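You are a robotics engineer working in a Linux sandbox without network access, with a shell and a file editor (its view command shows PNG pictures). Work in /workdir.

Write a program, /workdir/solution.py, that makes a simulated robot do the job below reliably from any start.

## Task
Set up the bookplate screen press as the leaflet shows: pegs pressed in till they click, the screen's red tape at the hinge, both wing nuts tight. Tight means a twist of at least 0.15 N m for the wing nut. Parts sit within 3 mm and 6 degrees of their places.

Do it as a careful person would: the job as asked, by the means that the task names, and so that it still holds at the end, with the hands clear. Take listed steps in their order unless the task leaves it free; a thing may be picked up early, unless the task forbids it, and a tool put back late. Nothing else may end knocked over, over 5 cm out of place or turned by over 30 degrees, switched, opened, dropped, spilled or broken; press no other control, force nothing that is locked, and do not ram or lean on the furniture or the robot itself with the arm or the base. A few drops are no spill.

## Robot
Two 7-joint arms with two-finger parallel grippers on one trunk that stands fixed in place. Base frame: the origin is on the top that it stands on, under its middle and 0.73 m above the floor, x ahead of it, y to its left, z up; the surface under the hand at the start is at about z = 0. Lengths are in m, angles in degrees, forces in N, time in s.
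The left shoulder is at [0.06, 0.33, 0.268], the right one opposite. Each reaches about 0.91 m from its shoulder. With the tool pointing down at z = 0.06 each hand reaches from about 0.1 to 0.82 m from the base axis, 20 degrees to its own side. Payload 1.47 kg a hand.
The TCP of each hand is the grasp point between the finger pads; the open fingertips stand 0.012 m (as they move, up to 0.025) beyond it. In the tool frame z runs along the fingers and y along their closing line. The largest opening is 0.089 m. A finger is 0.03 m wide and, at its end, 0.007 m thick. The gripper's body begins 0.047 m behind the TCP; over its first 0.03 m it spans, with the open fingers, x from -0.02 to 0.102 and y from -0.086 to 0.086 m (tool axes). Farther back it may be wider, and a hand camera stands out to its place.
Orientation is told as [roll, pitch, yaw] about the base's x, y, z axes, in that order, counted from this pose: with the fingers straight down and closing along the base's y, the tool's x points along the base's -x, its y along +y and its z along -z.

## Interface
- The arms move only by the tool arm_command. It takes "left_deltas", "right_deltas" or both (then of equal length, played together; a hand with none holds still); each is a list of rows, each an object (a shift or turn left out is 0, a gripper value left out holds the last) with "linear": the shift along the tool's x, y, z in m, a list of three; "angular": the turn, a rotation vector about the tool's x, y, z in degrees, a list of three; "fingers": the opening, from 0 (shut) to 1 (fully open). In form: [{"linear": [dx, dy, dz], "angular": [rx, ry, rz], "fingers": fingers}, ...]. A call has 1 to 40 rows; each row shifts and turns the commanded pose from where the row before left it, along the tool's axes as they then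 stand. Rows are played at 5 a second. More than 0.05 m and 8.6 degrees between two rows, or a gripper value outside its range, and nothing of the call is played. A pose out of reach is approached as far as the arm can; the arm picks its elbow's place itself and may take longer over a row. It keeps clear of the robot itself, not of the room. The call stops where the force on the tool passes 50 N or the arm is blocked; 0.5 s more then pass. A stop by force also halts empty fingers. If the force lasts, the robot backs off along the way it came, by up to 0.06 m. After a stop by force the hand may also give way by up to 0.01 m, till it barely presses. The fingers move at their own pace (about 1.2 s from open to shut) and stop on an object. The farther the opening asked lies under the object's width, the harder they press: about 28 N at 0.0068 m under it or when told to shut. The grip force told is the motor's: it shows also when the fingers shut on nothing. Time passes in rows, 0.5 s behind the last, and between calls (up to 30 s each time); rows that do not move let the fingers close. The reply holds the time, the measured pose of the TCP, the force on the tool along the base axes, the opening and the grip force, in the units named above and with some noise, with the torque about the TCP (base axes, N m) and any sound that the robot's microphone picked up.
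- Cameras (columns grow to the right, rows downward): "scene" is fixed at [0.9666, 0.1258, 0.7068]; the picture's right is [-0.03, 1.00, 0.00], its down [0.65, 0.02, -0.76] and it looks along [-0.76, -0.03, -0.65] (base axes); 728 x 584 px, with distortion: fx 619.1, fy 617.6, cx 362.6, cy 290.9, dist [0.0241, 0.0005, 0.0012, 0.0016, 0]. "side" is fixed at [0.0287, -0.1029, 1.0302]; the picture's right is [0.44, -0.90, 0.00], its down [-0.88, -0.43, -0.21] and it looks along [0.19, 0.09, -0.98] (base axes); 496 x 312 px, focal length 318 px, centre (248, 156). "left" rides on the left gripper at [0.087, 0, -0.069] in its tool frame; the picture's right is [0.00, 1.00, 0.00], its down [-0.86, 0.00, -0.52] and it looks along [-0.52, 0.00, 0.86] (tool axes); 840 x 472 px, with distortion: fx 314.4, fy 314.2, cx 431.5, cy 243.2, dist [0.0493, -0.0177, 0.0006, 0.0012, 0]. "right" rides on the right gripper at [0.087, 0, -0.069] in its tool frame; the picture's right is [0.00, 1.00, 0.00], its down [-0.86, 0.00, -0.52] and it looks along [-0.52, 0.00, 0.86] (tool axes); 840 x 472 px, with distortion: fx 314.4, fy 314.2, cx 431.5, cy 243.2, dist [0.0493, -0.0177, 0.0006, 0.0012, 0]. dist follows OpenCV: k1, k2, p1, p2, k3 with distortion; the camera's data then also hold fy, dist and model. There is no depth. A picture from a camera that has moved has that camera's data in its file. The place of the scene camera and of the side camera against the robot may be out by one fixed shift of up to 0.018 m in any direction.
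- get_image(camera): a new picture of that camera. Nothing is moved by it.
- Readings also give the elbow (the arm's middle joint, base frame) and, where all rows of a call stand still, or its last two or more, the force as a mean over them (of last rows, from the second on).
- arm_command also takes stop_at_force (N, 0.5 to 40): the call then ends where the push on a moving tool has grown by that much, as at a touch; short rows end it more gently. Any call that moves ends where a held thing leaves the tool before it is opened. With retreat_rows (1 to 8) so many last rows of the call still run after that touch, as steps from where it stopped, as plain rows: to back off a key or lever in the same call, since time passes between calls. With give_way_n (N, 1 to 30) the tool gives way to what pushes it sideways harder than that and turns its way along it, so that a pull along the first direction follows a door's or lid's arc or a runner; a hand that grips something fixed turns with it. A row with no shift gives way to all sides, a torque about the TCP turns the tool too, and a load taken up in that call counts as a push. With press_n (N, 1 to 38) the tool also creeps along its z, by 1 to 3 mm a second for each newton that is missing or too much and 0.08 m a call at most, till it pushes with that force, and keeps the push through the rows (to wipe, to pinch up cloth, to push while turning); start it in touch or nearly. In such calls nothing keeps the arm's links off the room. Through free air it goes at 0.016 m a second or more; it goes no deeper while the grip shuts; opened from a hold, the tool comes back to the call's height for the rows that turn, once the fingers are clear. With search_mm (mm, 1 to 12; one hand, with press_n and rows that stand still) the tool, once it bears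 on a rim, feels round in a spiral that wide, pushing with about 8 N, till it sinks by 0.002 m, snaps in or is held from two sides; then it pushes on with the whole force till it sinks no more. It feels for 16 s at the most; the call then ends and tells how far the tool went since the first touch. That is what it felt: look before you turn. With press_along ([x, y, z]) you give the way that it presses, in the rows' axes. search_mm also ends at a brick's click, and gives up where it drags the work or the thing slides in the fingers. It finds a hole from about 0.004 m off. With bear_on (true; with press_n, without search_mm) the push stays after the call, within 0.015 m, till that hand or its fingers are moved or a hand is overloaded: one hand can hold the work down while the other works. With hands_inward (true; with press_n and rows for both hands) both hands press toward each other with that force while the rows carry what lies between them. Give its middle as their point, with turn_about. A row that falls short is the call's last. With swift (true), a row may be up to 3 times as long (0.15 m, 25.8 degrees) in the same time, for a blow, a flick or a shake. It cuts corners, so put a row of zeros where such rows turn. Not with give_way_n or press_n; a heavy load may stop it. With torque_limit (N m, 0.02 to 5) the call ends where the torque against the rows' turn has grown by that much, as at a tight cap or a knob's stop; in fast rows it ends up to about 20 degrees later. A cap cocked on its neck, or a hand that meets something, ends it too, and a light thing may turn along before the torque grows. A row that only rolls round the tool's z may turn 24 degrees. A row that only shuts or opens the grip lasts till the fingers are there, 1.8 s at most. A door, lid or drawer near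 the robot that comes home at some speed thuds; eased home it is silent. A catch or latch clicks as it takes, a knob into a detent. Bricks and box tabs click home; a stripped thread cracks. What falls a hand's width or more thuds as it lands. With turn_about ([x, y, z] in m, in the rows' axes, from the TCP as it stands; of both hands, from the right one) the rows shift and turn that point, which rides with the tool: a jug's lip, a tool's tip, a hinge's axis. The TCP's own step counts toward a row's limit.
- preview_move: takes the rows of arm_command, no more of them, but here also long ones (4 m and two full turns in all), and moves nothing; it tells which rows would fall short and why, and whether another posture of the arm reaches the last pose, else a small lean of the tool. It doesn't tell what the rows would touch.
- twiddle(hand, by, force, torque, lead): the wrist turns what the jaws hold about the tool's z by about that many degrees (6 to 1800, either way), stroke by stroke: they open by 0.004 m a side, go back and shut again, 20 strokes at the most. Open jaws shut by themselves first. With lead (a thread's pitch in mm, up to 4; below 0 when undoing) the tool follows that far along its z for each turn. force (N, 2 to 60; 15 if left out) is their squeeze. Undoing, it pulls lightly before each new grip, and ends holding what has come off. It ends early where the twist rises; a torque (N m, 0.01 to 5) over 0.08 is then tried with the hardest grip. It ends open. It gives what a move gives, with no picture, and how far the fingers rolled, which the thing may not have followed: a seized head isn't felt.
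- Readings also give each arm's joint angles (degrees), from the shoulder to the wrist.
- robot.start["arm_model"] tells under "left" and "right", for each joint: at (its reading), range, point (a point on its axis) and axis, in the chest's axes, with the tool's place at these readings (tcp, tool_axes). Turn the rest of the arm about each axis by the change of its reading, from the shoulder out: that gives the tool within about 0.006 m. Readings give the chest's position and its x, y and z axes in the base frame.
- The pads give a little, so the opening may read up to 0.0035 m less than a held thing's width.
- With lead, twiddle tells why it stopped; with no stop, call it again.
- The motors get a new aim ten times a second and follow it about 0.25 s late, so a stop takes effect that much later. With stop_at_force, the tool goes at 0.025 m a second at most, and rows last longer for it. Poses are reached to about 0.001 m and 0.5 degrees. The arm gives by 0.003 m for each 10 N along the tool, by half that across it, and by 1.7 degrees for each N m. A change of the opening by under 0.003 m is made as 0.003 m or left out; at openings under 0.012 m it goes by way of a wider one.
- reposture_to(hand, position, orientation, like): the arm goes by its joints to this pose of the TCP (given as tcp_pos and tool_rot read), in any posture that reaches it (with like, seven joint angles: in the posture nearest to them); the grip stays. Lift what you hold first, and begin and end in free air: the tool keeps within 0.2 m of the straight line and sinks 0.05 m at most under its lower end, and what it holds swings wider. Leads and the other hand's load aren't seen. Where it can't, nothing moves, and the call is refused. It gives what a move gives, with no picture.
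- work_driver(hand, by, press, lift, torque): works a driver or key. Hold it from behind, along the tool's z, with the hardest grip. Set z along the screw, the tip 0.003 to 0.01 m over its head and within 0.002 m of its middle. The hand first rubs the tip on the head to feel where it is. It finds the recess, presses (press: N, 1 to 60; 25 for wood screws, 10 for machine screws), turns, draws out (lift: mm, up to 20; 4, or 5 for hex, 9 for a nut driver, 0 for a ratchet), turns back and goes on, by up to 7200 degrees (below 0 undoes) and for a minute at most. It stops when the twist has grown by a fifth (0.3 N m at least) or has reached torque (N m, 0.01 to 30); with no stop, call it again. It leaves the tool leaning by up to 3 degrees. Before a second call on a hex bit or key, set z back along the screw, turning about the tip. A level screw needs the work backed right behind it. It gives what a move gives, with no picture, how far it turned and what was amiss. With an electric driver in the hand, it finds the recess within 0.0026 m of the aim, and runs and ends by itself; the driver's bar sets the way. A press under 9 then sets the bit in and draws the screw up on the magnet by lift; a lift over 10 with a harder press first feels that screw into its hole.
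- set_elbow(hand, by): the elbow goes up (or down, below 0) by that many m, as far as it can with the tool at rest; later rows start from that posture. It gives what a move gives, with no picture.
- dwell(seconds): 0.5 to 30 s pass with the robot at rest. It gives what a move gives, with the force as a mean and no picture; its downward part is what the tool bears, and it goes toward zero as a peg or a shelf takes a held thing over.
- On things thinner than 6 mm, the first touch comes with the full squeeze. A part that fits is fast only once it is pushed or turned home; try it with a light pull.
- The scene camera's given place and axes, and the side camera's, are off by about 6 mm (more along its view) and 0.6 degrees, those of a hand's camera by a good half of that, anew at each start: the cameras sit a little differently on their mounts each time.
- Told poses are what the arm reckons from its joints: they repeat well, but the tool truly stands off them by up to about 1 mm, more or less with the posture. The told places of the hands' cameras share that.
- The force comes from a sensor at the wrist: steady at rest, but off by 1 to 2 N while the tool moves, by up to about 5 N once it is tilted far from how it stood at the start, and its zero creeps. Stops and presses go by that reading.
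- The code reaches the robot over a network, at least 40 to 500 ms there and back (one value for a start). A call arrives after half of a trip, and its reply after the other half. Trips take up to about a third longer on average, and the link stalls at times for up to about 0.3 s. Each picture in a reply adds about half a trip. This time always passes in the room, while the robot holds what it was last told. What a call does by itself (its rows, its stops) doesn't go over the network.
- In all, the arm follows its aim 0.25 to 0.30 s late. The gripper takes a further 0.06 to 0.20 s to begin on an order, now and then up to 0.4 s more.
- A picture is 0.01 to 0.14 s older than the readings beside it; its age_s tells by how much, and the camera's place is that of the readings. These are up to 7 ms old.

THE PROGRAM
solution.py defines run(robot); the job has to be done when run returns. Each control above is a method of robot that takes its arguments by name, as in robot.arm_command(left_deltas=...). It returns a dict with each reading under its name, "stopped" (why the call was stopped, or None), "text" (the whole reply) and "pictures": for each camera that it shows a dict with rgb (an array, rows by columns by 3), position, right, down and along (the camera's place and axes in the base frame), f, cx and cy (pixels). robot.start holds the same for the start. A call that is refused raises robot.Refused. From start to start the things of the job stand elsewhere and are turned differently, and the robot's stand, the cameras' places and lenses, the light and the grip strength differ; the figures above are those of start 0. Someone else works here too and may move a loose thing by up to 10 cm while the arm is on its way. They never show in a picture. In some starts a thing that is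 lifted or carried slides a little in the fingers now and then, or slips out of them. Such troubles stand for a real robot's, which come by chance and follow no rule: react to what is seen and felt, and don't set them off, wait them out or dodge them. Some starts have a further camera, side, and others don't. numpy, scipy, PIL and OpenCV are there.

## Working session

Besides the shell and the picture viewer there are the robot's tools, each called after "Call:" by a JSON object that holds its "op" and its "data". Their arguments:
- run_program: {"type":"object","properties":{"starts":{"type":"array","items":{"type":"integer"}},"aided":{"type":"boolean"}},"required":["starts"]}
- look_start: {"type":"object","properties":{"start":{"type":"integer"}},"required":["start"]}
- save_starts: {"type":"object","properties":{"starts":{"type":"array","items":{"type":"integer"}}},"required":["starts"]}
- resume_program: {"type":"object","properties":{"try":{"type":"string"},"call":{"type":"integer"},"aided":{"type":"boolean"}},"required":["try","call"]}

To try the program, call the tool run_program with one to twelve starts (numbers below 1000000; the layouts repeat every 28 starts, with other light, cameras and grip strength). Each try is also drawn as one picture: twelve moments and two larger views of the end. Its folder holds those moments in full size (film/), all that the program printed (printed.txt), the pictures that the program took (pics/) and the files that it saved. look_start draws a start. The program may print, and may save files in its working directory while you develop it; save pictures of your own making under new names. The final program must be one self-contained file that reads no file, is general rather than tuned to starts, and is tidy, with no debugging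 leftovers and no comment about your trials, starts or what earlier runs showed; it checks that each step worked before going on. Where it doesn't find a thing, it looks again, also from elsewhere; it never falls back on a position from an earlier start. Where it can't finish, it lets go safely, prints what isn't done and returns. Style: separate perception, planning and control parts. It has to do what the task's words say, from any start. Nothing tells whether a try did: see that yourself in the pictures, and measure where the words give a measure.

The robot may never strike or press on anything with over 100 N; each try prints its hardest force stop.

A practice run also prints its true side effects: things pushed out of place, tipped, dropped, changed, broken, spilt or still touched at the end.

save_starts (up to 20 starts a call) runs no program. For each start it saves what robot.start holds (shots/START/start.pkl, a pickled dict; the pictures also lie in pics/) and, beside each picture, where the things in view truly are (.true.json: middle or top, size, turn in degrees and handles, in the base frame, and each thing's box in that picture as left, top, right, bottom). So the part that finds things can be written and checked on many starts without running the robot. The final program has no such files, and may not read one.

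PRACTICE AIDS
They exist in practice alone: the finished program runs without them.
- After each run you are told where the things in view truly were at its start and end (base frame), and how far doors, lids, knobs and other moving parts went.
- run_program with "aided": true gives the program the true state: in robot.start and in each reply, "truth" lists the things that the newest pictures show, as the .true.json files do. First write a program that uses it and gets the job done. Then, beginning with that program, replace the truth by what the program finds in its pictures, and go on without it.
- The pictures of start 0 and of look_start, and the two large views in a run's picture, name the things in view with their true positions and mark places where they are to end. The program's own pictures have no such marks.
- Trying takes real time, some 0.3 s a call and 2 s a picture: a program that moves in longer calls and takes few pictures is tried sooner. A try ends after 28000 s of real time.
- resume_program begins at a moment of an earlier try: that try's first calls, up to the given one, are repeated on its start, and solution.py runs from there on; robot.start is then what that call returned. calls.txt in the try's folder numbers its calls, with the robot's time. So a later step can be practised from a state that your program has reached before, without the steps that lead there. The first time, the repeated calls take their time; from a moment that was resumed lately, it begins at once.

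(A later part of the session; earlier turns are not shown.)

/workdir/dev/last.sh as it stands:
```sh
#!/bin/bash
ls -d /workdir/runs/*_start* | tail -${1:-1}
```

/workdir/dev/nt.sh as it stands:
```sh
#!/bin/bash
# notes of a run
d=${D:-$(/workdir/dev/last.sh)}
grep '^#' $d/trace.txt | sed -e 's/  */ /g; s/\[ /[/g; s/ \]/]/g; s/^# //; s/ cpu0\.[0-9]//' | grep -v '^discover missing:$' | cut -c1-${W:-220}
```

Call:
{"op": "run_program", "data": {"starts": [148,153,154,155,156,157,158,159,160,161,163,167], "aided": true}}

```text
start 148: the program ran to its end; ended at 1458 s after 1035 calls; force stops 0; side effects: none; picture: runs/030_start148/film.png
truly, at the start (base frame, m): teal platen middle [0.279, 0.604, 0.006], turned -22.0 degrees; bookplate screen middle [0.375, 0.398, 0.01], turned -84.0 degrees; red clamp jaw middle [0.101, 0.57, 0.005], turned -38.0 degrees; white spacer middle [0.401, -0.197, 0.005], turned -93.0 degrees; red clamp jaw middle [0.249, 0.325, 0.005], turned 110.0 degrees; white spacer middle [0.458, 0.204, 0.005], turned -78.0 degrees; small squeegee middle [0.081, -0.015, 0.026], turned 11.0 degrees; yellow register peg middle [0.306, -0.006, 0.016], turned -105.0 degrees; yellow register peg middle [0.295, -0.048, 0.016], turned -105.0 degrees; yellow register peg middle [0.19, -0.216, 0.007], turned -164.0 degrees; black rest peg middle [0.256, -0.015, 0.016], turned -105.0 degrees; black rest peg middle [0.15, -0.118, 0.008], turned -81.0 degrees; wing nut middle [0.442, 0.014, 0.007], turned -165.0 degrees; wing nut middle [0.405, -0.068, 0.007], turned -80.0 degrees; hinge bar middle [0.377, 0.18, 0.034], turned to -0.0 degrees (shut 0.0, open 70.0); leaflet middle [0.583, 0.154, 0.133], turned -89.0 degrees
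truly, at the end (base frame, m): teal platen middle [0.285, 0.179, 0.026], turned -90.0 degrees; bookplate screen middle [0.284, 0.18, 0.045], turned -90.0 degrees; red clamp jaw middle [0.369, 0.126, 0.048], turned -94.0 degrees; white spacer middle [0.375, 0.235, 0.067], turned 48.0 degrees; red clamp jaw middle [0.37, 0.236, 0.048], turned -93.0 degrees; white spacer middle [0.374, 0.125, 0.067], turned 53.0 degrees; small squeegee middle [0.274, 0.07, 0.046], turned 90.0 degrees; wing nut middle [0.375, 0.125, 0.081], turned -113.0 degrees; wing nut middle [0.375, 0.235, 0.081], turned 12.0 degrees; jaw rest middle [0.207, 0.4, 0.013], turned -90.0 degrees; screen press board middle [0.306, 0.17, 0.02], turned -90.0 degrees; hinge bar middle [0.376, 0.18, 0.034], turned to 0.3 degrees (shut 0.0, open 70.0)
truly, parts that move: hinge bar turns from 0 (shut) to 70 (open) degrees: -0 at the start, -0 to 0.4 on the way, 0.3 at the end
squeegee: it found no way there; nothing moved
real 2029s cpu 67s

start 153: the program ran to its end; ended at 1769 s after 1342 calls; force stops 0; side effects: none; picture: runs/030_start153/film.png
truly, at the start (base frame, m): teal platen middle [0.09, 0.466, 0.006], turned 151.0 degrees; bookplate screen middle [0.347, 0.432, 0.01], turned -79.0 degrees; red clamp jaw middle [0.232, 0.57, 0.005], turned -11.0 degrees; white spacer middle [0.528, -0.147, 0.005], turned 118.0 degrees; red clamp jaw middle [0.295, 0.614, 0.005], turned -156.0 degrees; white spacer middle [0.411, -0.124, 0.005], turned -1.0 degrees; small squeegee middle [0.493, -0.136, 0.01], turned -54.0 degrees; yellow register peg middle [0.273, -0.019, 0.016], turned -98.0 degrees; yellow register peg middle [0.266, -0.062, 0.016], turned -98.0 degrees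; yellow register peg middle [0.26, -0.106, 0.016], turned -98.0 degrees; black rest peg middle [0.114, 0.03, 0.008], turned 8.0 degrees; black rest peg middle [0.072, -0.043, 0.008], turned 83.0 degrees; wing nut middle [0.41, 0.003, 0.007], turned 46.0 degrees; wing nut middle [0.421, -0.066, 0.007], turned -161.0 degrees; hinge bar middle [0.377, 0.18, 0.034], turned to -0.0 degrees (shut 0.0, open 70.0); leaflet middle [0.569, 0.16, 0.133], turned -89.0 degrees
truly, at the end (base frame, m): teal platen middle [0.285, 0.18, 0.026], turned -91.0 degrees; bookplate screen middle [0.285, 0.18, 0.045], turned -90.0 degrees; red clamp jaw middle [0.369, 0.124, 0.048], turned -90.0 degrees; white spacer middle [0.375, 0.124, 0.067], turned -154.0 degrees; red clamp jaw middle [0.37, 0.235, 0.048], turned -94.0 degrees; white spacer middle [0.375, 0.234, 0.067], turned -177.0 degrees; small squeegee middle [0.275, 0.07, 0.046], turned 90.0 degrees; wing nut middle [0.375, 0.234, 0.081], turned -110.0 degrees; wing nut middle [0.375, 0.124, 0.081], turned 40.0 degrees; jaw rest middle [0.207, 0.4, 0.013], turned -90.0 degrees; screen press board middle [0.306, 0.169, 0.02], turned -90.0 degrees; hinge bar middle [0.377, 0.179, 0.034], turned to 0.3 degrees (shut 0.0, open 70.0)
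truly, parts that move: hinge bar turns from 0 (shut) to 70 (open) degrees: -0 at the start, -0 to 0.7 on the way, 0.3 at the end
black peg 1: it found no way there; nothing moved
squeegee: the left hand did not reach its goal
clearing the right hand: the squeegee slipped out of the fingers
squeegee: the fingers did not close on the squeegee
real 2327s cpu 107s

start 154: the program ran to its end; ended at 1995 s after 1233 calls; force stops 0; side effects: none; picture: runs/030_start154/film.png
truly, at the start (base frame, m): teal platen middle [0.359, 0.576, 0.006], turned -45.0 degrees; bookplate screen middle [0.395, 0.399, 0.01], turned -97.0 degrees; red clamp jaw middle [0.196, 0.495, 0.005], turned 85.0 degrees; white spacer middle [0.529, -0.162, 0.005], turned -17.0 degrees; red clamp jaw middle [0.156, 0.285, 0.005], turned 155.0 degrees; white spacer middle [0.411, -0.184, 0.005], turned -147.0 degrees; small squeegee middle [0.263, -0.191, 0.026], turned -81.0 degrees; yellow register peg middle [0.295, 0.013, 0.016], turned -92.0 degrees; yellow register peg middle [0.293, -0.031, 0.016], turned -92.0 degrees; yellow register peg middle [0.292, -0.075, 0.016], turned -92.0 degrees; black rest peg middle [0.159, 0.041, 0.008], turned 20.0 degrees; black rest peg middle [0.246, -0.051, 0.016], turned -92.0 degrees; wing nut middle [0.443, 0.017, 0.007], turned 3.0 degrees; wing nut middle [0.451, -0.093, 0.007], turned -161.0 degrees; hinge bar middle [0.427, 0.18, 0.034], turned to -0.0 degrees (shut 0.0, open 70.0); leaflet middle [0.619, 0.199, 0.133], turned -92.0 degrees
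truly, at the end (base frame, m): teal platen middle [0.335, 0.18, 0.026], turned -90.0 degrees; bookplate screen middle [0.334, 0.181, 0.044], turned -90.0 degrees; red clamp jaw middle [0.419, 0.236, 0.048], turned -94.0 degrees; white spacer middle [0.425, 0.125, 0.067], turned 23.0 degrees; red clamp jaw middle [0.419, 0.125, 0.048], turned -91.0 degrees; white spacer middle [0.424, 0.235, 0.067], turned -80.0 degrees; small squeegee middle [0.324, 0.07, 0.046], turned -90.0 degrees; yellow register peg middle [0.335, 0.234, 0.022], turned 179.0 degrees; yellow register peg middle [0.371, 0.155, 0.022], turned 86.0 degrees; yellow register peg middle [0.372, 0.205, 0.022], turned 88.0 degrees; black rest peg middle [0.27, 0.112, 0.022], turned 106.0 degrees; black rest peg middle [0.27, 0.248, 0.022], turned -90.0 degrees; wing nut middle [0.425, 0.235, 0.081], turned -145.0 degrees; wing nut middle [0.425, 0.125, 0.081], turned -88.0 degrees; jaw rest middle [0.257, 0.4, 0.013], turned -90.0 degrees
truly, parts that move: hinge bar turns from 0 (shut) to 70 (open) degrees: -0 at the start, -0 to 0.3 on the way, 0.2 at the end
screen: the fingers touched something on their way to the jaw
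screen: the jaw slipped out of the fingers
jaw 2: the fingers did not close on the jaw
wing nut 2: it found no way there; nothing moved
wing nut 2: it found no way there; nothing moved
wing nut 2: it found no way there; nothing moved
wing nut 2: it found no way there; nothing moved
wing nut 2: no hand can bring the wing nut from where it lies to its place
wing nut 2: no hand can bring the wing nut from where it lies to its place
wing nut 2: no hand can bring the wing nut from where it lies to its place
wing nut 2: the fingers did not close on the wing nut
real 2515s cpu 222s

start 155: the program ran to its end; ended at 1698 s after 1019 calls; force stops 0; side effects: none; picture: runs/030_start155/film.png
truly, at the start (base frame, m): teal platen middle [0.131, 0.221, 0.006], turned -6.0 degrees; bookplate screen middle [0.434, 0.25, 0.01], turned -10.0 degrees; red clamp jaw middle [0.227, 0.344, 0.005], turned 172.0 degrees; white spacer middle [0.408, -0.264, 0.005], turned -19.0 degrees; red clamp jaw middle [0.155, -0.065, 0.005], turned 163.0 degrees; white spacer middle [0.518, -0.322, 0.005], turned -52.0 degrees; small squeegee middle [0.488, -0.431, 0.026], turned -101.0 degrees; yellow register peg middle [0.314, -0.249, 0.016], turned -84.0 degrees; yellow register peg middle [0.319, -0.293, 0.016], turned -84.0 degrees; yellow register peg middle [0.323, -0.337, 0.016], turned -84.0 degrees; black rest peg middle [0.133, -0.14, 0.008], turned 100.0 degrees; black rest peg middle [0.177, -0.199, 0.008], turned -64.0 degrees; wing nut middle [0.483, -0.268, 0.007], turned -19.0 degrees; wing nut middle [0.48, -0.371, 0.007], turned 54.0 degrees; leaflet middle [0.629, -0.07, 0.133], turned -90.0 degrees; hinge bar middle [0.427, -0.07, 0.034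], turned to -0.0 degrees (shut 0.0, open 70.0)
truly, at the end (base frame, m): teal platen middle [0.335, -0.07, 0.026], turned -90.0 degrees; bookplate screen middle [0.334, -0.069, 0.045], turned -90.0 degrees; red clamp jaw middle [0.419, -0.014, 0.048], turned -91.0 degrees; white spacer middle [0.424, -0.124, 0.067], turned 33.0 degrees; red clamp jaw middle [0.42, -0.123, 0.048], turned -93.0 degrees; white spacer middle [0.424, -0.014, 0.067], turned -13.0 degrees; small squeegee middle [0.325, -0.179, 0.046], turned -90.0 degrees; black rest peg middle [0.269, -0.002, 0.023], turned -117.0 degrees; black rest peg middle [0.27, -0.138, 0.023], turned -106.0 degrees; wing nut middle [0.424, -0.014, 0.081], turned 51.0 degrees; wing nut middle [0.425, -0.124, 0.081], turned -149.0 degrees; peg rack middle [0.313, -0.318, 0.011], turned -84.0 degrees; jaw rest middle [0.257, 0.15, 0.013], turned -90.0 degrees
truly, parts that move: hinge bar turns from 0 (shut) to 70 (open) degrees: -0 at the start, -0 to 0.3 on the way, 0.3 at the end
real 2247s cpu 63s

start 156: the program ran to its end; ended at 1509 s after 1197 calls; force stops 0; side effects: none; picture: runs/030_start156/film.png
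truly, at the start (base frame, m): teal platen middle [0.271, 0.549, 0.006], turned -10.0 degrees; bookplate screen middle [0.505, 0.485, 0.01], turned 68.0 degrees; red clamp jaw middle [0.156, 0.219, 0.005], turned -170.0 degrees; white spacer middle [0.474, -0.131, 0.005], turned -150.0 degrees; red clamp jaw middle [0.178, 0.495, 0.005], turned -4.0 degrees; white spacer middle [0.5, 0.131, 0.005], turned -147.0 degrees; small squeegee middle [0.14, 0.105, 0.026], turned 128.0 degrees; yellow register peg middle [0.322, -0.065, 0.016], turned -104.0 degrees; yellow register peg middle [0.312, -0.107, 0.016], turned -104.0 degrees; yellow register peg middle [0.301, -0.15, 0.016], turned -104.0 degrees; black rest peg middle [0.176, -0.076, 0.008], turned 168.0 degrees; black rest peg middle [0.262, -0.118, 0.016], turned -104.0 degrees; wing nut middle [0.481, -0.054, 0.007], turned 34.0 degrees; wing nut middle [0.443, -0.176, 0.01], turned -75.0 degrees; peg rack middle [0.298, -0.129, 0.011], turned -104.0 degrees; jaw rest middle [0.257, 0.35, 0.013], turned -90.0 degrees
truly, at the end (base frame, m): teal platen middle [0.335, 0.13, 0.026], turned 90.0 degrees; bookplate screen middle [0.335, 0.13, 0.044], turned -90.0 degrees; red clamp jaw middle [0.419, 0.184, 0.048], turned -91.0 degrees; white spacer middle [0.425, 0.184, 0.067], turned -66.0 degrees; red clamp jaw middle [0.419, 0.075, 0.048], turned -93.0 degrees; white spacer middle [0.424, 0.075, 0.067], turned -152.0 degrees; small squeegee middle [0.325, 0.019, 0.046], turned 90.0 degrees; wing nut middle [0.425, 0.074, 0.081], turned -108.0 degrees; wing nut middle [0.425, 0.184, 0.081], turned -106.0 degrees; jaw rest middle [0.257, 0.35, 0.013], turned -90.0 degrees
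truly, parts that move: hinge bar turns from 0 (shut) to 70 (open) degrees: -0 at the start, -0 to 0.3 on the way, 0.2 at the end
black peg 1: the black peg did not go into its place
real 2146s cpu 68s

start 157: the program ran to its end; ended at 1353 s after 935 calls; force stops 0; side effects: none; picture: runs/030_start157/film.png
truly, at the start (base frame, m): teal platen middle [0.268, 0.568, 0.006], turned 83.0 degrees; bookplate screen middle [0.387, 0.366, 0.01], turned -95.0 degrees; red clamp jaw middle [0.164, 0.433, 0.005], turned -126.0 degrees; white spacer middle [0.333, -0.247, 0.005], turned 1.0 degrees; red clamp jaw middle [0.39, 0.567, 0.005], turned 167.0 degrees; white spacer middle [0.159, -0.146, 0.005], turned -126.0 degrees; small squeegee middle [0.129, 0.057, 0.026], turned 142.0 degrees; yellow register peg middle [0.297, -0.047, 0.016], turned -92.0 degrees; yellow register peg middle [0.296, -0.091, 0.016], turned -92.0 degrees; yellow register peg middle [0.407, -0.191, 0.007], turned -152.0 degrees; black rest peg middle [0.251, -0.068, 0.016], turned -92.0 degrees; black rest peg middle [0.249, -0.112, 0.016], turned -92.0 degrees; wing nut middle [0.483, -0.086, 0.01], turned -81.0 degrees; wing nut middle [0.519, -0.179, 0.007], turned -91.0 degrees; leaflet middle [0.621, 0.168, 0.133], turned -92.0 degrees; hinge bar middle [0.427, 0.13, 0.034], turned to -0.0 degrees (shut 0.0, open 70.0)
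truly, at the end (base frame, m): teal platen middle [0.334, 0.13, 0.026], turned -90.0 degrees; bookplate screen middle [0.334, 0.13, 0.045], turned -90.0 degrees; red clamp jaw middle [0.42, 0.076, 0.048], turned -92.0 degrees; white spacer middle [0.424, 0.184, 0.067], turned -180.0 degrees; red clamp jaw middle [0.419, 0.185, 0.048], turned -90.0 degrees; white spacer middle [0.424, 0.076, 0.067], turned -93.0 degrees; small squeegee middle [0.324, 0.02, 0.046], turned 91.0 degrees; wing nut middle [0.425, 0.185, 0.081], turned 44.0 degrees; wing nut middle [0.425, 0.075, 0.081], turned -101.0 degrees; jaw rest middle [0.257, 0.35, 0.013], turned -90.0 degrees
truly, parts that move: hinge bar turns from 0 (shut) to 70 (open) degrees: -0 at the start, -0 to 0.2 on the way, 0.2 at the end
real 1812s cpu 67s

start 158: the program ran to its end; ended at 1269 s after 970 calls; force stops 0; side effects: none; picture: runs/030_start158/film.png
truly, at the start (base frame, m): teal platen middle [0.324, 0.461, 0.006], turned -10.0 degrees; bookplate screen middle [0.407, 0.263, 0.01], turned -87.0 degrees; red clamp jaw middle [0.193, 0.108, 0.005], turned 130.0 degrees; white spacer middle [0.495, -0.247, 0.005], turned -53.0 degrees; red clamp jaw middle [0.234, 0.377, 0.005], turned 138.0 degrees; white spacer middle [0.19, -0.007, 0.005], turned -32.0 degrees; small squeegee middle [0.279, -0.38, 0.026], turned -140.0 degrees; yellow register peg middle [0.323, -0.144, 0.016], turned -91.0 degrees; yellow register peg middle [0.322, -0.188, 0.016], turned -91.0 degrees; yellow register peg middle [0.321, -0.232, 0.016], turned -91.0 degrees; black rest peg middle [0.178, -0.183, 0.008], turned 128.0 degrees; black rest peg middle [0.07, -0.159, 0.008], turned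 44.0 degrees; wing nut middle [0.473, -0.141, 0.007], turned -158.0 degrees; wing nut middle [0.43, -0.216, 0.007], turned -67.0 degrees; hinge bar middle [0.427, 0.03, 0.034], turned to -0.0 degrees (shut 0.0, open 70.0); screen press board middle [0.356, 0.02, 0.02], turned -90.0 degrees
truly, at the end (base frame, m): teal platen middle [0.335, 0.029, 0.026], turned -90.0 degrees; bookplate screen middle [0.335, 0.03, 0.044], turned -90.0 degrees; red clamp jaw middle [0.42, -0.024, 0.048], turned -94.0 degrees; white spacer middle [0.425, 0.085, 0.067], turned 109.0 degrees; red clamp jaw middle [0.42, 0.085, 0.048], turned -93.0 degrees; white spacer middle [0.425, -0.025, 0.067], turned -141.0 degrees; small squeegee middle [0.324, -0.08, 0.046], turned -90.0 degrees; wing nut middle [0.425, -0.025, 0.081], turned -33.0 degrees; wing nut middle [0.425, 0.085, 0.081], turned 46.0 degrees; jaw rest middle [0.257, 0.25, 0.013], turned -90.0 degrees; peg rack middle [0.313, -0.212, 0.011], turned -91.0 degrees
truly, parts that move: hinge bar turns from 0 (shut) to 70 (open) degrees: -0 at the start, -0 to 0.1 on the way, 0.1 at the end
real 1795s cpu 64s

start 159: the program ran to its end; ended at 1679 s after 1120 calls; force stops 0; side effects: none; picture: runs/030_start159/film.png
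truly, at the start (base frame, m): teal platen middle [0.149, 0.449, 0.006], turned -92.0 degrees; bookplate screen middle [0.402, 0.403, 0.01], turned -90.0 degrees; red clamp jaw middle [0.193, 0.266, 0.005], turned 125.0 degrees; red clamp jaw middle [0.357, 0.585, 0.005], turned -166.0 degrees; white spacer middle [0.493, 0.018, 0.005], turned -42.0 degrees; small squeegee middle [0.173, 0.071, 0.026], turned -78.0 degrees; yellow register peg middle [0.362, -0.006, 0.016], turned -86.0 degrees; yellow register peg middle [0.365, -0.05, 0.016], turned -86.0 degrees; yellow register peg middle [0.368, -0.094, 0.016], turned -86.0 degrees; black rest peg middle [0.098, 0.0, 0.008], turned -109.0 degrees; black rest peg middle [0.241, -0.001, 0.008], turned 31.0 degrees; wing nut middle [0.45, -0.005, 0.007], turned 174.0 degrees; wing nut middle [0.465, -0.138, 0.007], turned -106.0 degrees; hinge bar middle [0.427, 0.18, 0.034], turned to -0.0 degrees (shut 0.0, open 70.0); screen press board middle [0.356, 0.17, 0.02], turned -90.0 degrees; leaflet middle [0.617, 0.197, 0.133], turned -90.0 degrees
truly, at the end (base frame, m): teal platen middle [0.335, 0.179, 0.026], turned 90.0 degrees; bookplate screen middle [0.335, 0.18, 0.044], turned -90.0 degrees; red clamp jaw middle [0.419, 0.126, 0.048], turned -94.0 degrees; white spacer middle [0.425, 0.125, 0.067], turned -56.0 degrees; red clamp jaw middle [0.42, 0.236, 0.048], turned -94.0 degrees; white spacer middle [0.425, 0.235, 0.067], turned -47.0 degrees; small squeegee middle [0.325, 0.07, 0.046], turned -91.0 degrees; black rest peg middle [0.27, 0.248, 0.022], turned 137.0 degrees; wing nut middle [0.425, 0.124, 0.081], turned -139.0 degrees; wing nut middle [0.425, 0.234, 0.081], turned -137.0 degrees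; jaw rest middle [0.257, 0.4, 0.013], turned -90.0 degrees
truly, parts that move: hinge bar turns from 0 (shut) to 70 (open) degrees: -0 at the start, -0 to 0.2 on the way, 0.2 at the end
real 2441s cpu 85s

start 160: the program ran to its end; ended at 1281 s after 933 calls; force stops 0; side effects: none; picture: runs/030_start160/film.png
truly, at the start (base frame, m): teal platen middle [0.189, 0.564, 0.006], turned 148.0 degrees; bookplate screen middle [0.403, 0.384, 0.01], turned -83.0 degrees; red clamp jaw middle [0.256, 0.379, 0.02], turned -54.0 degrees; white spacer middle [0.352, -0.246, 0.005], turned 140.0 degrees; red clamp jaw middle [0.498, 0.103, 0.005], turned -12.0 degrees; white spacer middle [0.533, -0.261, 0.005], turned 107.0 degrees; small squeegee middle [0.374, -0.111, 0.026], turned -124.0 degrees; yellow register peg middle [0.253, -0.061, 0.016], turned -90.0 degrees; yellow register peg middle [0.253, -0.105, 0.016], turned -90.0 degrees; yellow register peg middle [0.276, -0.266, 0.007], turned -145.0 degrees; black rest peg middle [0.207, -0.083, 0.016], turned -90.0 degrees; black rest peg middle [0.207, -0.127, 0.016], turned -90.0 degrees; wing nut middle [0.466, -0.085, 0.007], turned -49.0 degrees; wing nut middle [0.478, -0.212, 0.007], turned -110.0 degrees; hinge bar middle [0.427, 0.13, 0.034], turned to -0.0 degrees (shut 0.0, open 70.0); screen press board middle [0.356, 0.12, 0.02], turned -90.0 degrees
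truly, at the end (base frame, m): teal platen middle [0.335, 0.129, 0.026], turned -90.0 degrees; bookplate screen middle [0.335, 0.129, 0.044], turned -90.0 degrees; red clamp jaw middle [0.42, 0.185, 0.048], turned -93.0 degrees; white spacer middle [0.424, 0.185, 0.067], turned -145.0 degrees; red clamp jaw middle [0.419, 0.075, 0.048], turned -93.0 degrees; white spacer middle [0.424, 0.074, 0.067], turned 60.0 degrees; small squeegee middle [0.323, 0.02, 0.046], turned 90.0 degrees; wing nut middle [0.424, 0.074, 0.081], turned 7.0 degrees; wing nut middle [0.425, 0.184, 0.081], turned -140.0 degrees; jaw rest middle [0.243, 0.377, 0.013], turned -84.0 degrees
truly, parts that move: hinge bar turns from 0 (shut) to 70 (open) degrees: -0 at the start, -0 to 0.2 on the way, 0.2 at the end
yellow peg 3: the fingers did not close on the yellow peg
real 1836s cpu 62s

start 161: the program ran to its end; ended at 1228 s after 981 calls; force stops 0; side effects: none; picture: runs/030_start161/film.png
truly, at the start (base frame, m): teal platen middle [0.325, 0.264, 0.006], turned -165.0 degrees; bookplate screen middle [0.404, 0.065, 0.01], turned 95.0 degrees; red clamp jaw middle [0.102, -0.064, 0.005], turned 10.0 degrees; white spacer middle [0.193, -0.305, 0.005], turned 14.0 degrees; red clamp jaw middle [0.188, -0.064, 0.005], turned -97.0 degrees; white spacer middle [0.431, -0.605, 0.005], turned 75.0 degrees; small squeegee middle [0.369, -0.427, 0.026], turned 174.0 degrees; yellow register peg middle [0.44, -0.329, 0.007], turned -64.0 degrees; yellow register peg middle [0.296, -0.417, 0.016], turned -90.0 degrees; yellow register peg middle [0.296, -0.461, 0.016], turned -90.0 degrees; black rest peg middle [0.25, -0.395, 0.016], turned -90.0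 degrees; black rest peg middle [0.25, -0.439, 0.016], turned -90.0 degrees; wing nut middle [0.453, -0.379, 0.007], turned -45.0 degrees; wing nut middle [0.551, -0.406, 0.007], turned -41.0 degrees; hinge bar middle [0.427, -0.17, 0.034], turned to -0.0 degrees (shut 0.0, open 70.0); screen press board middle [0.356, -0.18, 0.02], turned -90.0 degrees
truly, at the end (base frame, m): teal platen middle [0.334, -0.171, 0.026], turned 90.0 degrees; bookplate screen middle [0.334, -0.169, 0.045], turned -90.0 degrees; red clamp jaw middle [0.419, -0.224, 0.048], turned -93.0 degrees; white spacer middle [0.424, -0.225, 0.067], turned 49.0 degrees; red clamp jaw middle [0.42, -0.115, 0.048], turned -92.0 degrees; white spacer middle [0.424, -0.115, 0.067], turned 137.0 degrees; small squeegee middle [0.325, -0.28, 0.046], turned -90.0 degrees; yellow register peg middle [0.334, -0.116, 0.022], turned -179.0 degrees; yellow register peg middle [0.371, -0.145, 0.022], turned -61.0 degrees; yellow register peg middle [0.371, -0.195, 0.022], turned -60.0 degrees; black rest peg middle [0.269, -0.238, 0.023], turned -89.0 degrees; black rest peg middle [0.269, -0.102, 0.022], turned -89.0 degrees; wing nut middle [0.425, -0.115, 0.081], turned -77.0 degrees; wing nut middle [0.424, -0.225, 0.081], turned -115.0 degrees; peg rack middle [0.288, -0.441, 0.011], turned -90.0 degrees; screen press board middle [0.355, -0.18, 0.02], turned -90.0 degrees
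truly, parts that move: hinge bar turns from 0 (shut) to 70 (open) degrees: -0 at the start, -0 to 0.3 on the way, 0.3 at the end
jaw 2: it found no way there; nothing moved
real 1785s cpu 69s

start 163: the program ran to its end; ended at 827 s after 492 calls; force stops 0; side effects: none; picture: runs/030_start163/film.png
truly, at the start (base frame, m): teal platen middle [0.425, 0.314, 0.006], turned 32.0 degrees; bookplate screen middle [0.402, 0.153, 0.01], turned -99.0 degrees; red clamp jaw middle [0.17, -0.009, 0.005], turned -174.0 degrees; white spacer middle [0.17, -0.208, 0.005], turned -133.0 degrees; red clamp jaw middle [0.094, 0.112, 0.005], turned -174.0 degrees; white spacer middle [0.186, -0.306, 0.005], turned -11.0 degrees; small squeegee middle [0.432, -0.221, 0.026], turned -89.0 degrees; yellow register peg middle [0.317, -0.288, 0.016], turned -88.0 degrees; yellow register peg middle [0.319, -0.331, 0.016], turned -88.0 degrees; yellow register peg middle [0.32, -0.375, 0.016], turned -88.0 degrees; black rest peg middle [0.272, -0.311, 0.016], turned -88.0 degrees; black rest peg middle [0.132, -0.403, 0.008], turned -35.0 degrees; wing nut middle [0.43, -0.265, 0.007], turned -64.0 degrees; wing nut middle [0.498, -0.36, 0.01], turned -63.0 degrees; leaflet middle [0.631, -0.062, 0.133], turned -89.0 degrees; hinge bar middle [0.427, -0.07, 0.034], turned to -0.0 degrees (shut 0.0, open 70.0)
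truly, at the end (base frame, m): teal platen middle [0.425, 0.314, 0.006], turned 32.0 degrees; bookplate screen middle [0.402, 0.153, 0.01], turned -99.0 degrees; red clamp jaw middle [0.17, -0.009, 0.005], turned -174.0 degrees; white spacer middle [0.17, -0.208, 0.005], turned -133.0 degrees; red clamp jaw middle [0.094, 0.112, 0.005], turned -174.0 degrees; white spacer middle [0.186, -0.306, 0.005], turned -11.0 degrees; small squeegee middle [0.432, -0.221, 0.026], turned -89.0 degrees; yellow register peg middle [0.372, -0.045, 0.022], turned -90.0 degrees; yellow register peg middle [0.372, -0.095, 0.022], turned 137.0 degrees; yellow register peg middle [0.335, -0.016, 0.022], turned -56.0 degrees; black rest peg middle [0.27, -0.002, 0.023], turned -89.0 degrees; black rest peg middle [0.132, -0.403, 0.008], turned -35.0 degrees; wing nut middle [0.43, -0.265, 0.007], turned -64.0 degrees; wing nut middle [0.498, -0.36, 0.01], turned -63.0 degrees; peg rack middle [0.312, -0.355, 0.011], turned -88.0 degrees; jaw rest middle [0.257, 0.15, 0.013], turned -90.0 degrees
truly, parts that move: hinge bar turns from 0 (shut) to 70 (open) degrees: -0 at the start, -0 to -0 on the way, -0 at the end
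black peg 2: no hand can bring the black peg from where it lies to its place
black peg 2: no hand can bring the black peg from where it lies to its place
black peg 2: no hand can bring the black peg from where it lies to its place
black peg 2: it found no way there; nothing moved
black peg 2: it found no way there; nothing moved
black peg 2: it found no way there; nothing moved
black peg 2: it found no way there; nothing moved
black peg 2: no hand can bring the black peg from where it lies to its place
black peg 2: no hand can bring the black peg from where it lies to its place
black peg 2: it found no way there; nothing moved
black peg 2: it found no way there; nothing moved
black peg 2: no hand can bring the black peg from where it lies to its place
GAVE UP black peg 2
real 891s cpu 82s

start 167: the program ran to its end; ended at 1648 s after 1066 calls; force stops 0; side effects: none; picture: runs/030_start167/film.png
truly, at the start (base frame, m): teal platen middle [0.363, 0.572, 0.006], turned 148.0 degrees; bookplate screen middle [0.338, 0.39, 0.01], turned -89.0 degrees; red clamp jaw middle [-0.002, 0.418, 0.005], turned -82.0 degrees; white spacer middle [0.146, 0.113, 0.005], turned -79.0 degrees; red clamp jaw middle [0.123, 0.23, 0.005], turned -39.0 degrees; white spacer middle [0.478, -0.133, 0.005], turned 107.0 degrees; small squeegee middle [0.48, -0.226, 0.026], turned -88.0 degrees; yellow register peg middle [0.302, -0.003, 0.016], turned -97.0 degrees; yellow register peg middle [0.297, -0.047, 0.016], turned -97.0 degrees; yellow register peg middle [0.292, -0.091, 0.016], turned -97.0 degrees; black rest peg middle [0.058, 0.083, 0.008], turned 118.0 degrees; black rest peg middle [0.081, -0.041, 0.008], turned -56.0 degrees; wing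 nut middle [0.406, 0.02, 0.01], turned -108.0 degrees; wing nut middle [0.396, -0.079, 0.007], turned -24.0 degrees; leaflet middle [0.564, 0.109, 0.133], turned -88.0 degrees; hinge bar middle [0.377, 0.18, 0.034], turned to -0.0 degrees (shut 0.0, open 70.0)
truly, at the end (base frame, m): teal platen middle [0.285, 0.179, 0.026], turned 89.0 degrees; bookplate screen middle [0.286, 0.18, 0.045], turned -90.0 degrees; red clamp jaw middle [0.369, 0.124, 0.048], turned -92.0 degrees; white spacer middle [0.375, 0.235, 0.067], turned -38.0 degrees; red clamp jaw middle [0.37, 0.235, 0.048], turned -94.0 degrees; white spacer middle [0.374, 0.124, 0.067], turned 98.0 degrees; small squeegee middle [0.274, 0.07, 0.046], turned -90.0 degrees; black rest peg middle [0.22, 0.248, 0.023], turned -118.0 degrees; wing nut middle [0.375, 0.124, 0.081], turned 74.0 degrees; wing nut middle [0.375, 0.234, 0.081], turned -106.0 degrees; jaw rest middle [0.207, 0.4, 0.013], turned -90.0 degrees; screen press board middle [0.306, 0.17, 0.02], turned -90.0 degrees; hinge bar middle [0.377, 0.179, 0.034], turned to 0.4 degrees (shut 0.0, open 70.0)
truly, parts that move: hinge bar turns from 0 (shut) to 70 (open) degrees: -0 at the start, -0 to 0.5 on the way, 0.4 at the end
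black peg 2: the left hand did not reach its goal
jaw 1: it found no way there; nothing moved
clearing the left hand: it found no way there; nothing moved
clearing the left hand: it found no way there; nothing moved
clearing the left hand: it found no way there; nothing moved
jaw 2: the fingers touched something on their way to the jaw
jaw 2: the fingers did not close on the jaw
jaw 2: the fingers touched something on their way to the jaw
jaw 2: the left hand did not reach its goal
real 2272s cpu 97s
```

```bash
cd /workdir; for s in 148 153 161; do echo "== $s"; grep -n -B5 -A2 'PRINT.*no way there' runs/030_start$s/trace.txt | sed -e 's/  */ /g; s/M\[[^]]*\]//; s/F\[[^]]*\]//; s/ {}//g' | cut -c1-230; done
```

```text
== 148
1256-995 1404.6 repos r 0 p[ 200.1 -519.9 260.8] r[0.0, -0.1, -100.2]   like[ -54 -50 0 151 0 79 -134] w45.6/0.0 q[ -50 -50 -2 151 -2 79 -131]
1257-# route 2 [15. 11.6] [ 84. 18. -0. 114. 3. 77. 4.] cpu0.0
1258-996 1406.4 repos l 0 p[322.4 419.3 249.3] r[7.2, 1.2, 100.5]   like[-17 -33 -2 142 -1 78 -97] w44.8/0.1 q[-15 -33 -3 142 -1 78 -97]
1259-997 1408.8 repos l 0 p[368.9 242.7 222.7] r[13.2, -5.9, 100.4]   like[ 17 -16 -1 133 0 78 -64] w44.8/0.1 q[ 16 -16 -1 133 0 78 -64]
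1260-998 1410.5 repos l 0 p[288.5 49.9 173.7] r[12.4, -18.1, 99.2]   like[ 50 1 -1 124 2 77 -30] w44.8/0.0 q[ 43 1 7 124 2 78 -30]
1261:# PRINT squeegee: it found no way there; nothing moved
1262-1000 1414.1 arm_c l 9 {'stop_at_force': 8.0} p[300.9 37.6 215.7] r[12.5, -18.1, 99.3]   w44.8/0.1 q[ 42 1 7 116 2 85 -30]
1263-# PICK squeegee [ 80.1 -12.5 27.4] left cost2.7 slant14 open30
== 153
347-# fit_load black peg v1 (False,) [0.2 0.2 0.2][-0.2 0. 0. ] TRUE d[0. 0.3 0.6] y57.0 t43 cpu0.2
348-# route 3 [15. 15.] [ 94. -16. 0. 150. -65. 55. -2.] cpu0.1
349-264 357.1 repos r 0 p[ 230.4 -358.7 218. ] r[-22.2, 10.1, -97.5]   like[ -14 -40 -3 151 4 92 -101] w21.6/0.1 q[ -12 -40 -4 151 4 92 -100]
350-265 358.8 repos r 0 p[ 296.6 -319.7 197.1] r[-13.2, -21.6, -82.5]   like[ 22 -32 -2 151 -19 80 -68] w21.6/0.0 q[ 22 -32 -2 151 -18 80 -68]
351-266 360.3 repos r 0 p[ 330.7 -154. 197.4] r[17.7, -34.9, -71.8]   like[ 58 -24 -1 150 -42 68 -35] w21.6/0.1 q[ 56 -24 1 150 -41 67 -35]
352:# PRINT black peg 1: it found no way there; nothing moved
353-268 362.9 arm_c r 9 {'stop_at_force': 8.0} p[ 310.1 -134.9 232.4] r[17.7, -34.8, -71.8]   w21.6/0.0 q[ 58 -25 4 146 -37 74 -37]
354-269 364.0 dwell r 0 p[ 310.1 -134.9 232.4] r[17.6, -34.8, -71.9]   w21.6/0.1 q[ 58 -25 4 146 -37 74 -37]
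== 161
609-# STATE 8 call 457
610-# STEP 9 jaw 2
611-# PICK jaw [100.8 -62.7 4.9] left cost1.1 slant23 open38
612-# route 3 [15. 12.] [ 83. 21. -0. 114. 1. 68. 2.] cpu0.1
613-458 559.8 repos l 0 p[299.1 -39.9 227.6] r[11.0, -23.3, 136.1]   like[ 55 12 -6 101 14 89 5] w31.9/0.1 q[ 55 12 -5 101 14 89 4]
614:# PRINT jaw 2: it found no way there; nothing moved
615-# PICK jaw [100.8 -62.7 4.9] left cost1.1 slant8 open38
616-# route 3 [15. 15.] [ 84. 8. -0. 132. 1. 49. 3.] cpu0.0
```

```bash
cd /workdir && D=runs/030_start163 dev/nt.sh | sed -n '/STEP 5/,$p' | head -50;  grep -n -i 'refus\|no way' runs/030_start163/calls.txt | head -5 | cut -c1-400
```

```text
STEP 5 black peg 2
forget black peg [131.1 -401.4 7.8]
PRINT black peg 2: no hand can bring the black peg from where it lies to its place
route 2 [15. 15.] [-54. -50. -0. 151. 0. 79. -134.]
route 2 [15. 15.] [-42. -37. -0. 161. 0. 81. 0.]
discover missing:black peg cpu1.0
route 2 [15. 15.] [-41. -45. 0. 164. -4. 64. 134.]
discover black peg[132. -401. 8.]1.14 missing:
forget black peg [131.8 -401.3 8.]
PRINT black peg 2: no hand can bring the black peg from where it lies to its place
route 2 [15. 15.] [-63. -40. -0. 163. 5. 82. 11.]
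discover missing:black peg cpu1.0
route 2 [15. 15.] [-25. -33. 0. 159. -15. 69. 142.]
discover black peg[132. -402. 8.]1.16 missing: cpu1.1
forget black peg [131.7 -401.5 7.9]
PRINT black peg 2: no hand can bring the black peg from where it lies to its place
route 2 [15. 15.] [-29. -38. 0. 162. -3. 82. -6.]
discover missing:black peg cpu1.1
route 2 [15. 15.] [-64. -28. -0. 156. 18. 72. 35.]
discover missing:black peg cpu1.0
route 2 [15. -0.8] [30. -59. -0. 171. -0. 93. -0.]
PRINT black peg 2: it found no way there; nothing moved
route 2 [15. 15.] [38. 4. 0. 120. -6. 56. 96.]
discover missing:black peg cpu1.2
route 4 [15. 15.] [129. -48. -0. 167. 11. 84. 23.]
discover missing:black peg
route 2 [15. 14.4] [128. -6. 0. 138. -28. 59. -55.]
PRINT black peg 2: it found no way there; nothing moved
route 3 [15. 15.] [-54. -50. 0. 151. -0. 79. -134.]
PRINT black peg 2: it found no way there; nothing moved
route 3 [15. 15.] [-54. -50. 0. 151. -0. 79. -134.]
route 2 [15. 15.] [12. 9. -0. 126. -2. 25. 3.]
discover missing:black peg cpu1.2
route 2 [15. 15.] [-43. -51. 0. 168. -11. 80. 149.]
discover missing:black peg
route 2 [15. 15.] [-140. -52. 0. 168. -12. 80. 148.]
discover missing:black peg
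route 2 [15. 15.] [-54. -50. -0. 151. 0. 79. -134.]
route 2 [15. 15.] [-11. 21. -0. 107. -32. 46. -92.]
discover missing:black peg
route 2 [15. 15.] [-54. -50. 0. 151. -0. 79. -134.]
route 4 [15. 15.] [136. -26. 0. 157. -30. 56. -65.]
discover missing:black peg cpu1.1
route 4 [15. 15.] [-23. -15. -0. 145. 1. 45. -6.]
discover missing:black peg cpu1.1
route 2 [15. 15.] [-54. -50. -0. 151. 0. 79. -134.]
route 2 [15. 15.] [-6. 14. 0. 119. 32. 31. 114.]
discover missing:black peg
route 2 [15. 15.] [-54. -50. 0. 151. -0. 79. -134.]
route 2 [15. 15.] [-98. -32. 0. 158. -17. 68. 138.]
```

```bash
cd /workdir && cat > dev/ctx.sh <<'E'
#!/bin/bash
# ctx.sh RUN PATTERN [before] [after] : trace lines round a pattern
grep -B${3:-6} -A${4:-2} -m${M:-99} "$2" /workdir/runs/$1/trace.txt | sed -e "s/  */ /g; s/M\[[^]]*\]//; s/ {}//g; s/like\[[^]]*\]//; s/\[ /[/g; s/ \]/]/g; s/, / /g; s/arm_c //; s/ cpu0\.[0-9]//; s/{'stop_at_force': 8.0}/saf/; s/  */ /g" | cut -c1-${W:-260}
E
chmod +x dev/ctx.sh; W=330 dev/ctx.sh 030_start153 'PRINT squeegee: the left hand did not' 22 42
```

```text
1190 1564.7 repos r 0 p[249.5 -340.2 234.3] r[-16.6 31.1 -114.3] F[0.3 -0.4 0.3] w45.5/0.0 q[-31 -44 -5 154 23 93 -108]
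1191 1567.6 repos r 0 p[301.6 -257.5 242.5] r[-35.2 -25.5 164.3] F[-0.3 -0.6 0.4] w45.5/0.1 q[-13 -32 -3 149 34 88 0]
1192 1570.5 repos r 0 p[319.7 -148.6 240.8] r[44.9 -25.0 49.9] F[-0.1 -0.1 0.2] w45.5/0.1 q[2 -20 0 143 45 85 106]
1193 1571.8 r 1 p[319.5 -148.6 240.6] r[45.0 -24.9 49.8] F[-0.2 -0.1 0.2] w24.9/0.1 q[2 -20 0 143 45 85 106]
1194 1572.9 dwell r 0 p[319.5 -148.6 240.6] r[45.0 -24.9 49.8] F[-0.2 0.0 0.2] w24.9/0.0 q[2 -20 0 143 45 85 106]
1195 PIC r #99
# fit_offered [0.2 -0.7 -0.][-1.1 0.3 -0.4] TRUE d[0.1 1.2 -0.7] y-18.0 t49
1196 1575.9 r 10 saf p[303.3 -116.4 212.4] r[44.0 -24.7 49.8] F[-0.4 0.0 0.0] w24.9/0.0 q[5 -20 5 148 50 77 107]
1197 1577.0 dwell r 0 p[303.5 -116.7 212.6] r[43.9 -24.7 49.8] F[-0.3 -0.1 0.0] w24.9/0.0 q[5 -20 5 148 50 77 107]
1198 PIC r #100
# fit_offered [0.2 -0.7 -0.][-1.3 0.3 -0.3] TRUE d[0.1 1.2 -0.6] y-18.0 t49
1199 1579.3 r 7 saf p[293.1 -96.2 192.8] r[44.0 -24.2 49.8] F[-0.2 -0.1 0.5] w24.9/0.1 q[7 -19 8 151 53 73 106]
1200 1580.5 dwell r 0 p[293.4 -96.5 193.] r[44.0 -24.2 49.8] F[-0.3 -0.1 0.3] w24.9/0.0 q[7 -19 8 151 53 73 106]
1201 PIC r #101
# fit_offered [0.4 -0.8 -0.][-1.5 0.3 -0.2] TRUE d[0.2 1.3 -0.6] y-18.0 t49
1202 1581.7 r 1 p[293.2 -96.4 193.] r[43.3 -24.7 50.0] F[-0.5 -0.3 0.5] w24.9/0.1 q[8 -20 8 151 53 72 106]
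1203 1582.7 r 2 saf p[290.8 -91.5 187.9] r[43.4 -24.6 50.0] F[-0.3 0.0 0.5] w24.9/0.0 q[8 -20 8 152 54 71 106]
1204 1583.8 r 2 saf p[288.2 -86.1 183.6] r[43.3 -24.7 50.0] F[-0.3 -0.3 0.1] w24.9/0.1 q[9 -19 9 152 55 70 106]
1205 1585.0 r 1 p[288.1 -86.1 183.5] r[43.3 -24.7 50.0] F[-1.3 0.0 0.4] w16.1/27.9 q[9 -19 9 152 56 70 106]
1206 1586.2 l 1 p[228.6 -99.4 146.9] r[-45.0 -24.9 50.0] F[-0.3 -1.7 0.0] w60.7/0.1 q[78 0 6 141 -77 46 4]
1207 1587.7 l 4 p[214.3 -94.1 160.2] r[-45.0 -24.9 50.0] F[-0.1 -1.6 0.1] w60.7/0.0 q[79 -3 7 143 -73 48 2]
1208 1588.8 l 2 p[175.6 -82.2 193.9] r[-45.0 -24.9 50.0] F[-0.3 -1.8 0.0] w60.7/0.0 q[83 -10 11 144 -64 54 -2] {'left hand out of reach approached as far as the arm can': "the arm would meet the robot's body; short by 0.018 m and 0.0 degrees)"}
# PRINT squeegee: the left hand did not reach its goal
1209 1589.6 l 9 saf p[175.5 -82.4 194.] r[-45.0 -25.0 50.1] F[-0.6 -2.0 -0.2] w60.7/0.1 q[83 -10 11 144 -64 54 -2] {'left hand out of reach approached as far as the arm can': "the arm would meet the robot's body; short by 0.004 m and 0.0 degrees)"}
1210 1590.7 dwell l 0 p[175.5 -82.3 194.] r[-45.0 -25.0 50.1] F[-0.1 -1.9 0.1] w60.7/0.0 q[83 -10 11 144 -64 54 -2]
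# LAYDOWN
# route 3 [15. 15.] [-54. -50. -0. 151. 0. 79. -134.]
1211 1591.9 repos l 0 p[175.4 -82.8 280.6] r[-44.9 -24.9 50.0] F[-0.5 -1.9 0.1] w60.7/0.1 q[83 -19 11 139 -54 60 -17]
1212 1593.7 repos l 0 p[359.5 103. 277.8] r[-25.1 -32.9 66.4] F[-0.2 -1.6 0.8] w60.7/0.0 q[48 -26 9 142 -41 64 -46]
1213 1595.1 repos l 0 p[382.6 315.8 270.1] r[-4.8 -28.2 76.7] F[-0.1 -1.3 0.9] w60.7/0.0 q[15 -34 5 145 -27 70 -75]
1214 1596.7 repos l 0 p[302.1 459.3 262.1] r[4.5 -14.1 88.4] F[-0.3 -0.9 0.2] w60.7/0.0 q[-19 -42 3 148 -14 74 -105]
1215 1598.1 repos l 0 p[199.6 519.9 260.2] r[-0.1 -0.1 99.9] F[0.4 -0.8 0.1] w60.7/0.1 q[-50 -50 -3 151 -2 79 -131]
# route 3 [15. 15.] [23. -2. 0. 141. -0. 41. -67.]
1216 1600.7 repos r 0 p[340.4 -132. 183.6] r[-14.3 -20.6 165.2] F[-0.2 0.3 0.2] w0.0/23.5 q[15 -16 5 142 28 65 24] {'stopped': 'e held thing left the tool; the commanded pose is now the measured one' 'heard': 'thud' 'stopped (right hand)': 'e held thing left the tool; the commanded pose is now the measured one'}
# PRINT clearing the right hand: the squeegee slipped out of the fingers
1217 1601.8 dwell r 0 p[340.3 -132. 183.6] r[-14.3 -20.6 165.2] F[-0.1 0.4 0.0] w0.0/22.1 q[15 -16 5 142 28 65 24]
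1218 1604.3 r 9 saf p[351.6 -146.2 224.4] r[-14.2 -20.6 165.1] F[-0.3 0.1 0.3] w0.0/22.8 q[14 -18 3 136 25 73 24]
# route 2 [15. 15.] [43. -19. 0. 148. -6. 53. 102.]
1219 1606.8 repos r 0 p[322.3 -109. 163.7] r[-0.1 5.0 125.0] F[-0.3 -0.2 0.5] w0.0/22.4 q[41 -19 2 148 -6 52 101]
1220 1607.9 dwell r 0 p[322.3 -109. 163.7] r[-0.1 5.0 125.0] F[-0.4 -0.4 0.3] w0.0/22.6 q[41 -19 2 148 -5 52 101]
1221 PIC r #102
# discover squeegee[341. -131. 8.]1.27 missing:
# PICK squeegee [341.4 -130.8 7.6] left cost0.0 slant0 open67
# route 3 [15. 15.] [-54. -50. 0. 151. 0. 79. -134.]
1222 1612.0 repos r 0 p[240.2 -283.8 183.8] r[-20.0 -14.2 -164.0] F[-0.2 0.0 0.2] w0.0/22.9 q[2 -41 -5 158 12 82 -18]
1223 1614.0 repos r 0 p[257.8 -405.1 217.2] r[-11.4 4.8 -133.3] F[-0.1 -0.1 0.0] w0.0/22.9 q[-26 -46 -2 155 6 81 -76]
1224 1615.9 repos r 0 p[199.8 -519.7 260.4] r[0.0 0.2 -100.0] F[-0.1 0.0 -0.1] w0.0/23.0 q[-50 -50 -3 151 -2 79 -131]
# route 3 [15. 15.] [59. 25. -0. 111. -0. 43. 32.]
1225 1618.7 repos l 0 p[384.2 424.4 261.8] r[-0.1 -0.2 117.7] F[-0.2 -0.9 0.3] w60.7/0.1 q[-15 -27 -1 137 -1 70 -78]
1226 1620.7 repos l 0 p[475.2 168.1 218.7] r[-0.4 -0.2 135.3] F[-0.1 -1.2 0.1] w60.7/0.0 q[19 -4 2 123 0 61 -23]
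1227 1622.6 repos l 0 p[340. -131. 129.7] r[-0.2 -0.1 152.7] F[-0.6 -1.3 0.1] w60.7/0.1 q[60 19 -1 109 0 52 31]
1228 1623.8 repos l 0 p[340.7 -130. 68.4] r[0.0 -0.2 152.8] F[0.0 -0.8 0.4] w60.7/0.0 q[59 25 0 111 0 44 31]
1229 1624.8 l 1 p[340.7 -130.1 68.5] r[0.0 -0.2 152.8] F[-0.1 -0.9 0.3] w66.9/0.1 q[59 25 0 112 0 44 31]
1230 1625.9 dwell l 0 p[340.7 -130.1 68.6] r[0.0 -0.2 152.8] F[-0.2 -1.0 0.1] w66.9/0.1 q[59 25 0 112 0 44 31]
1231 PIC l #103
# remeasure squeegee True [-0.3 1.5 0.][-0.6 -0.5 1.] sc1.27>1.27 TRUE d[0.2 0.8 0.4] y63.0 t75
# discover missing:
1232 1627.6 l 1 p[339.9 -129.2 69.] r[0.5 1.0 152.8] F[-0.2 -1.3 0.3] w66.9/0.1 q[59 24 0 113 0 42 31]
1233 1629.8 l 8 saf p[340.4 -130. 33.7] r[0.5 1.0 152.8] F[0.0 -0.9 0.2] w66.9/0.0 q[59 28 0 113 0 37 32]
1234 1630.9 l 2 saf p[340.3 -129.6 25.5] r[0.5 1.0 152.8] F[-0.3 -1.0 0.5] w66.9/0.0 q[59 29 0 114 0 36 32]
1235 1633.1 l 1 p[339. -134.7 34.7] r[0.8 1.4 152.6] F[-4.4 -3.7 12.6] w36.1/27.4 q[59 29 0 113 0 37 32]
1236 1635.0 l 1 p[339.4 -134.9 34.5] r[0.6 1.1 152.6] F[-0.2 -1.1 0.1] w66.4/0.1 q[59 29 0 113 0 37 32]
# PRINT squeegee: the fingers did not close on the squeegee
1237 1637.5 l 9 saf p[340.2 -128.8 70.7] r[0.6 1.2 152.6] F[-0.2 -1.1 0.1] w66.4/0.0 q[58 24 0 113 0 41 31]
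# PICK squeegee [341.2 -130.2 9.4] left cost0.2 slant0 open67
```

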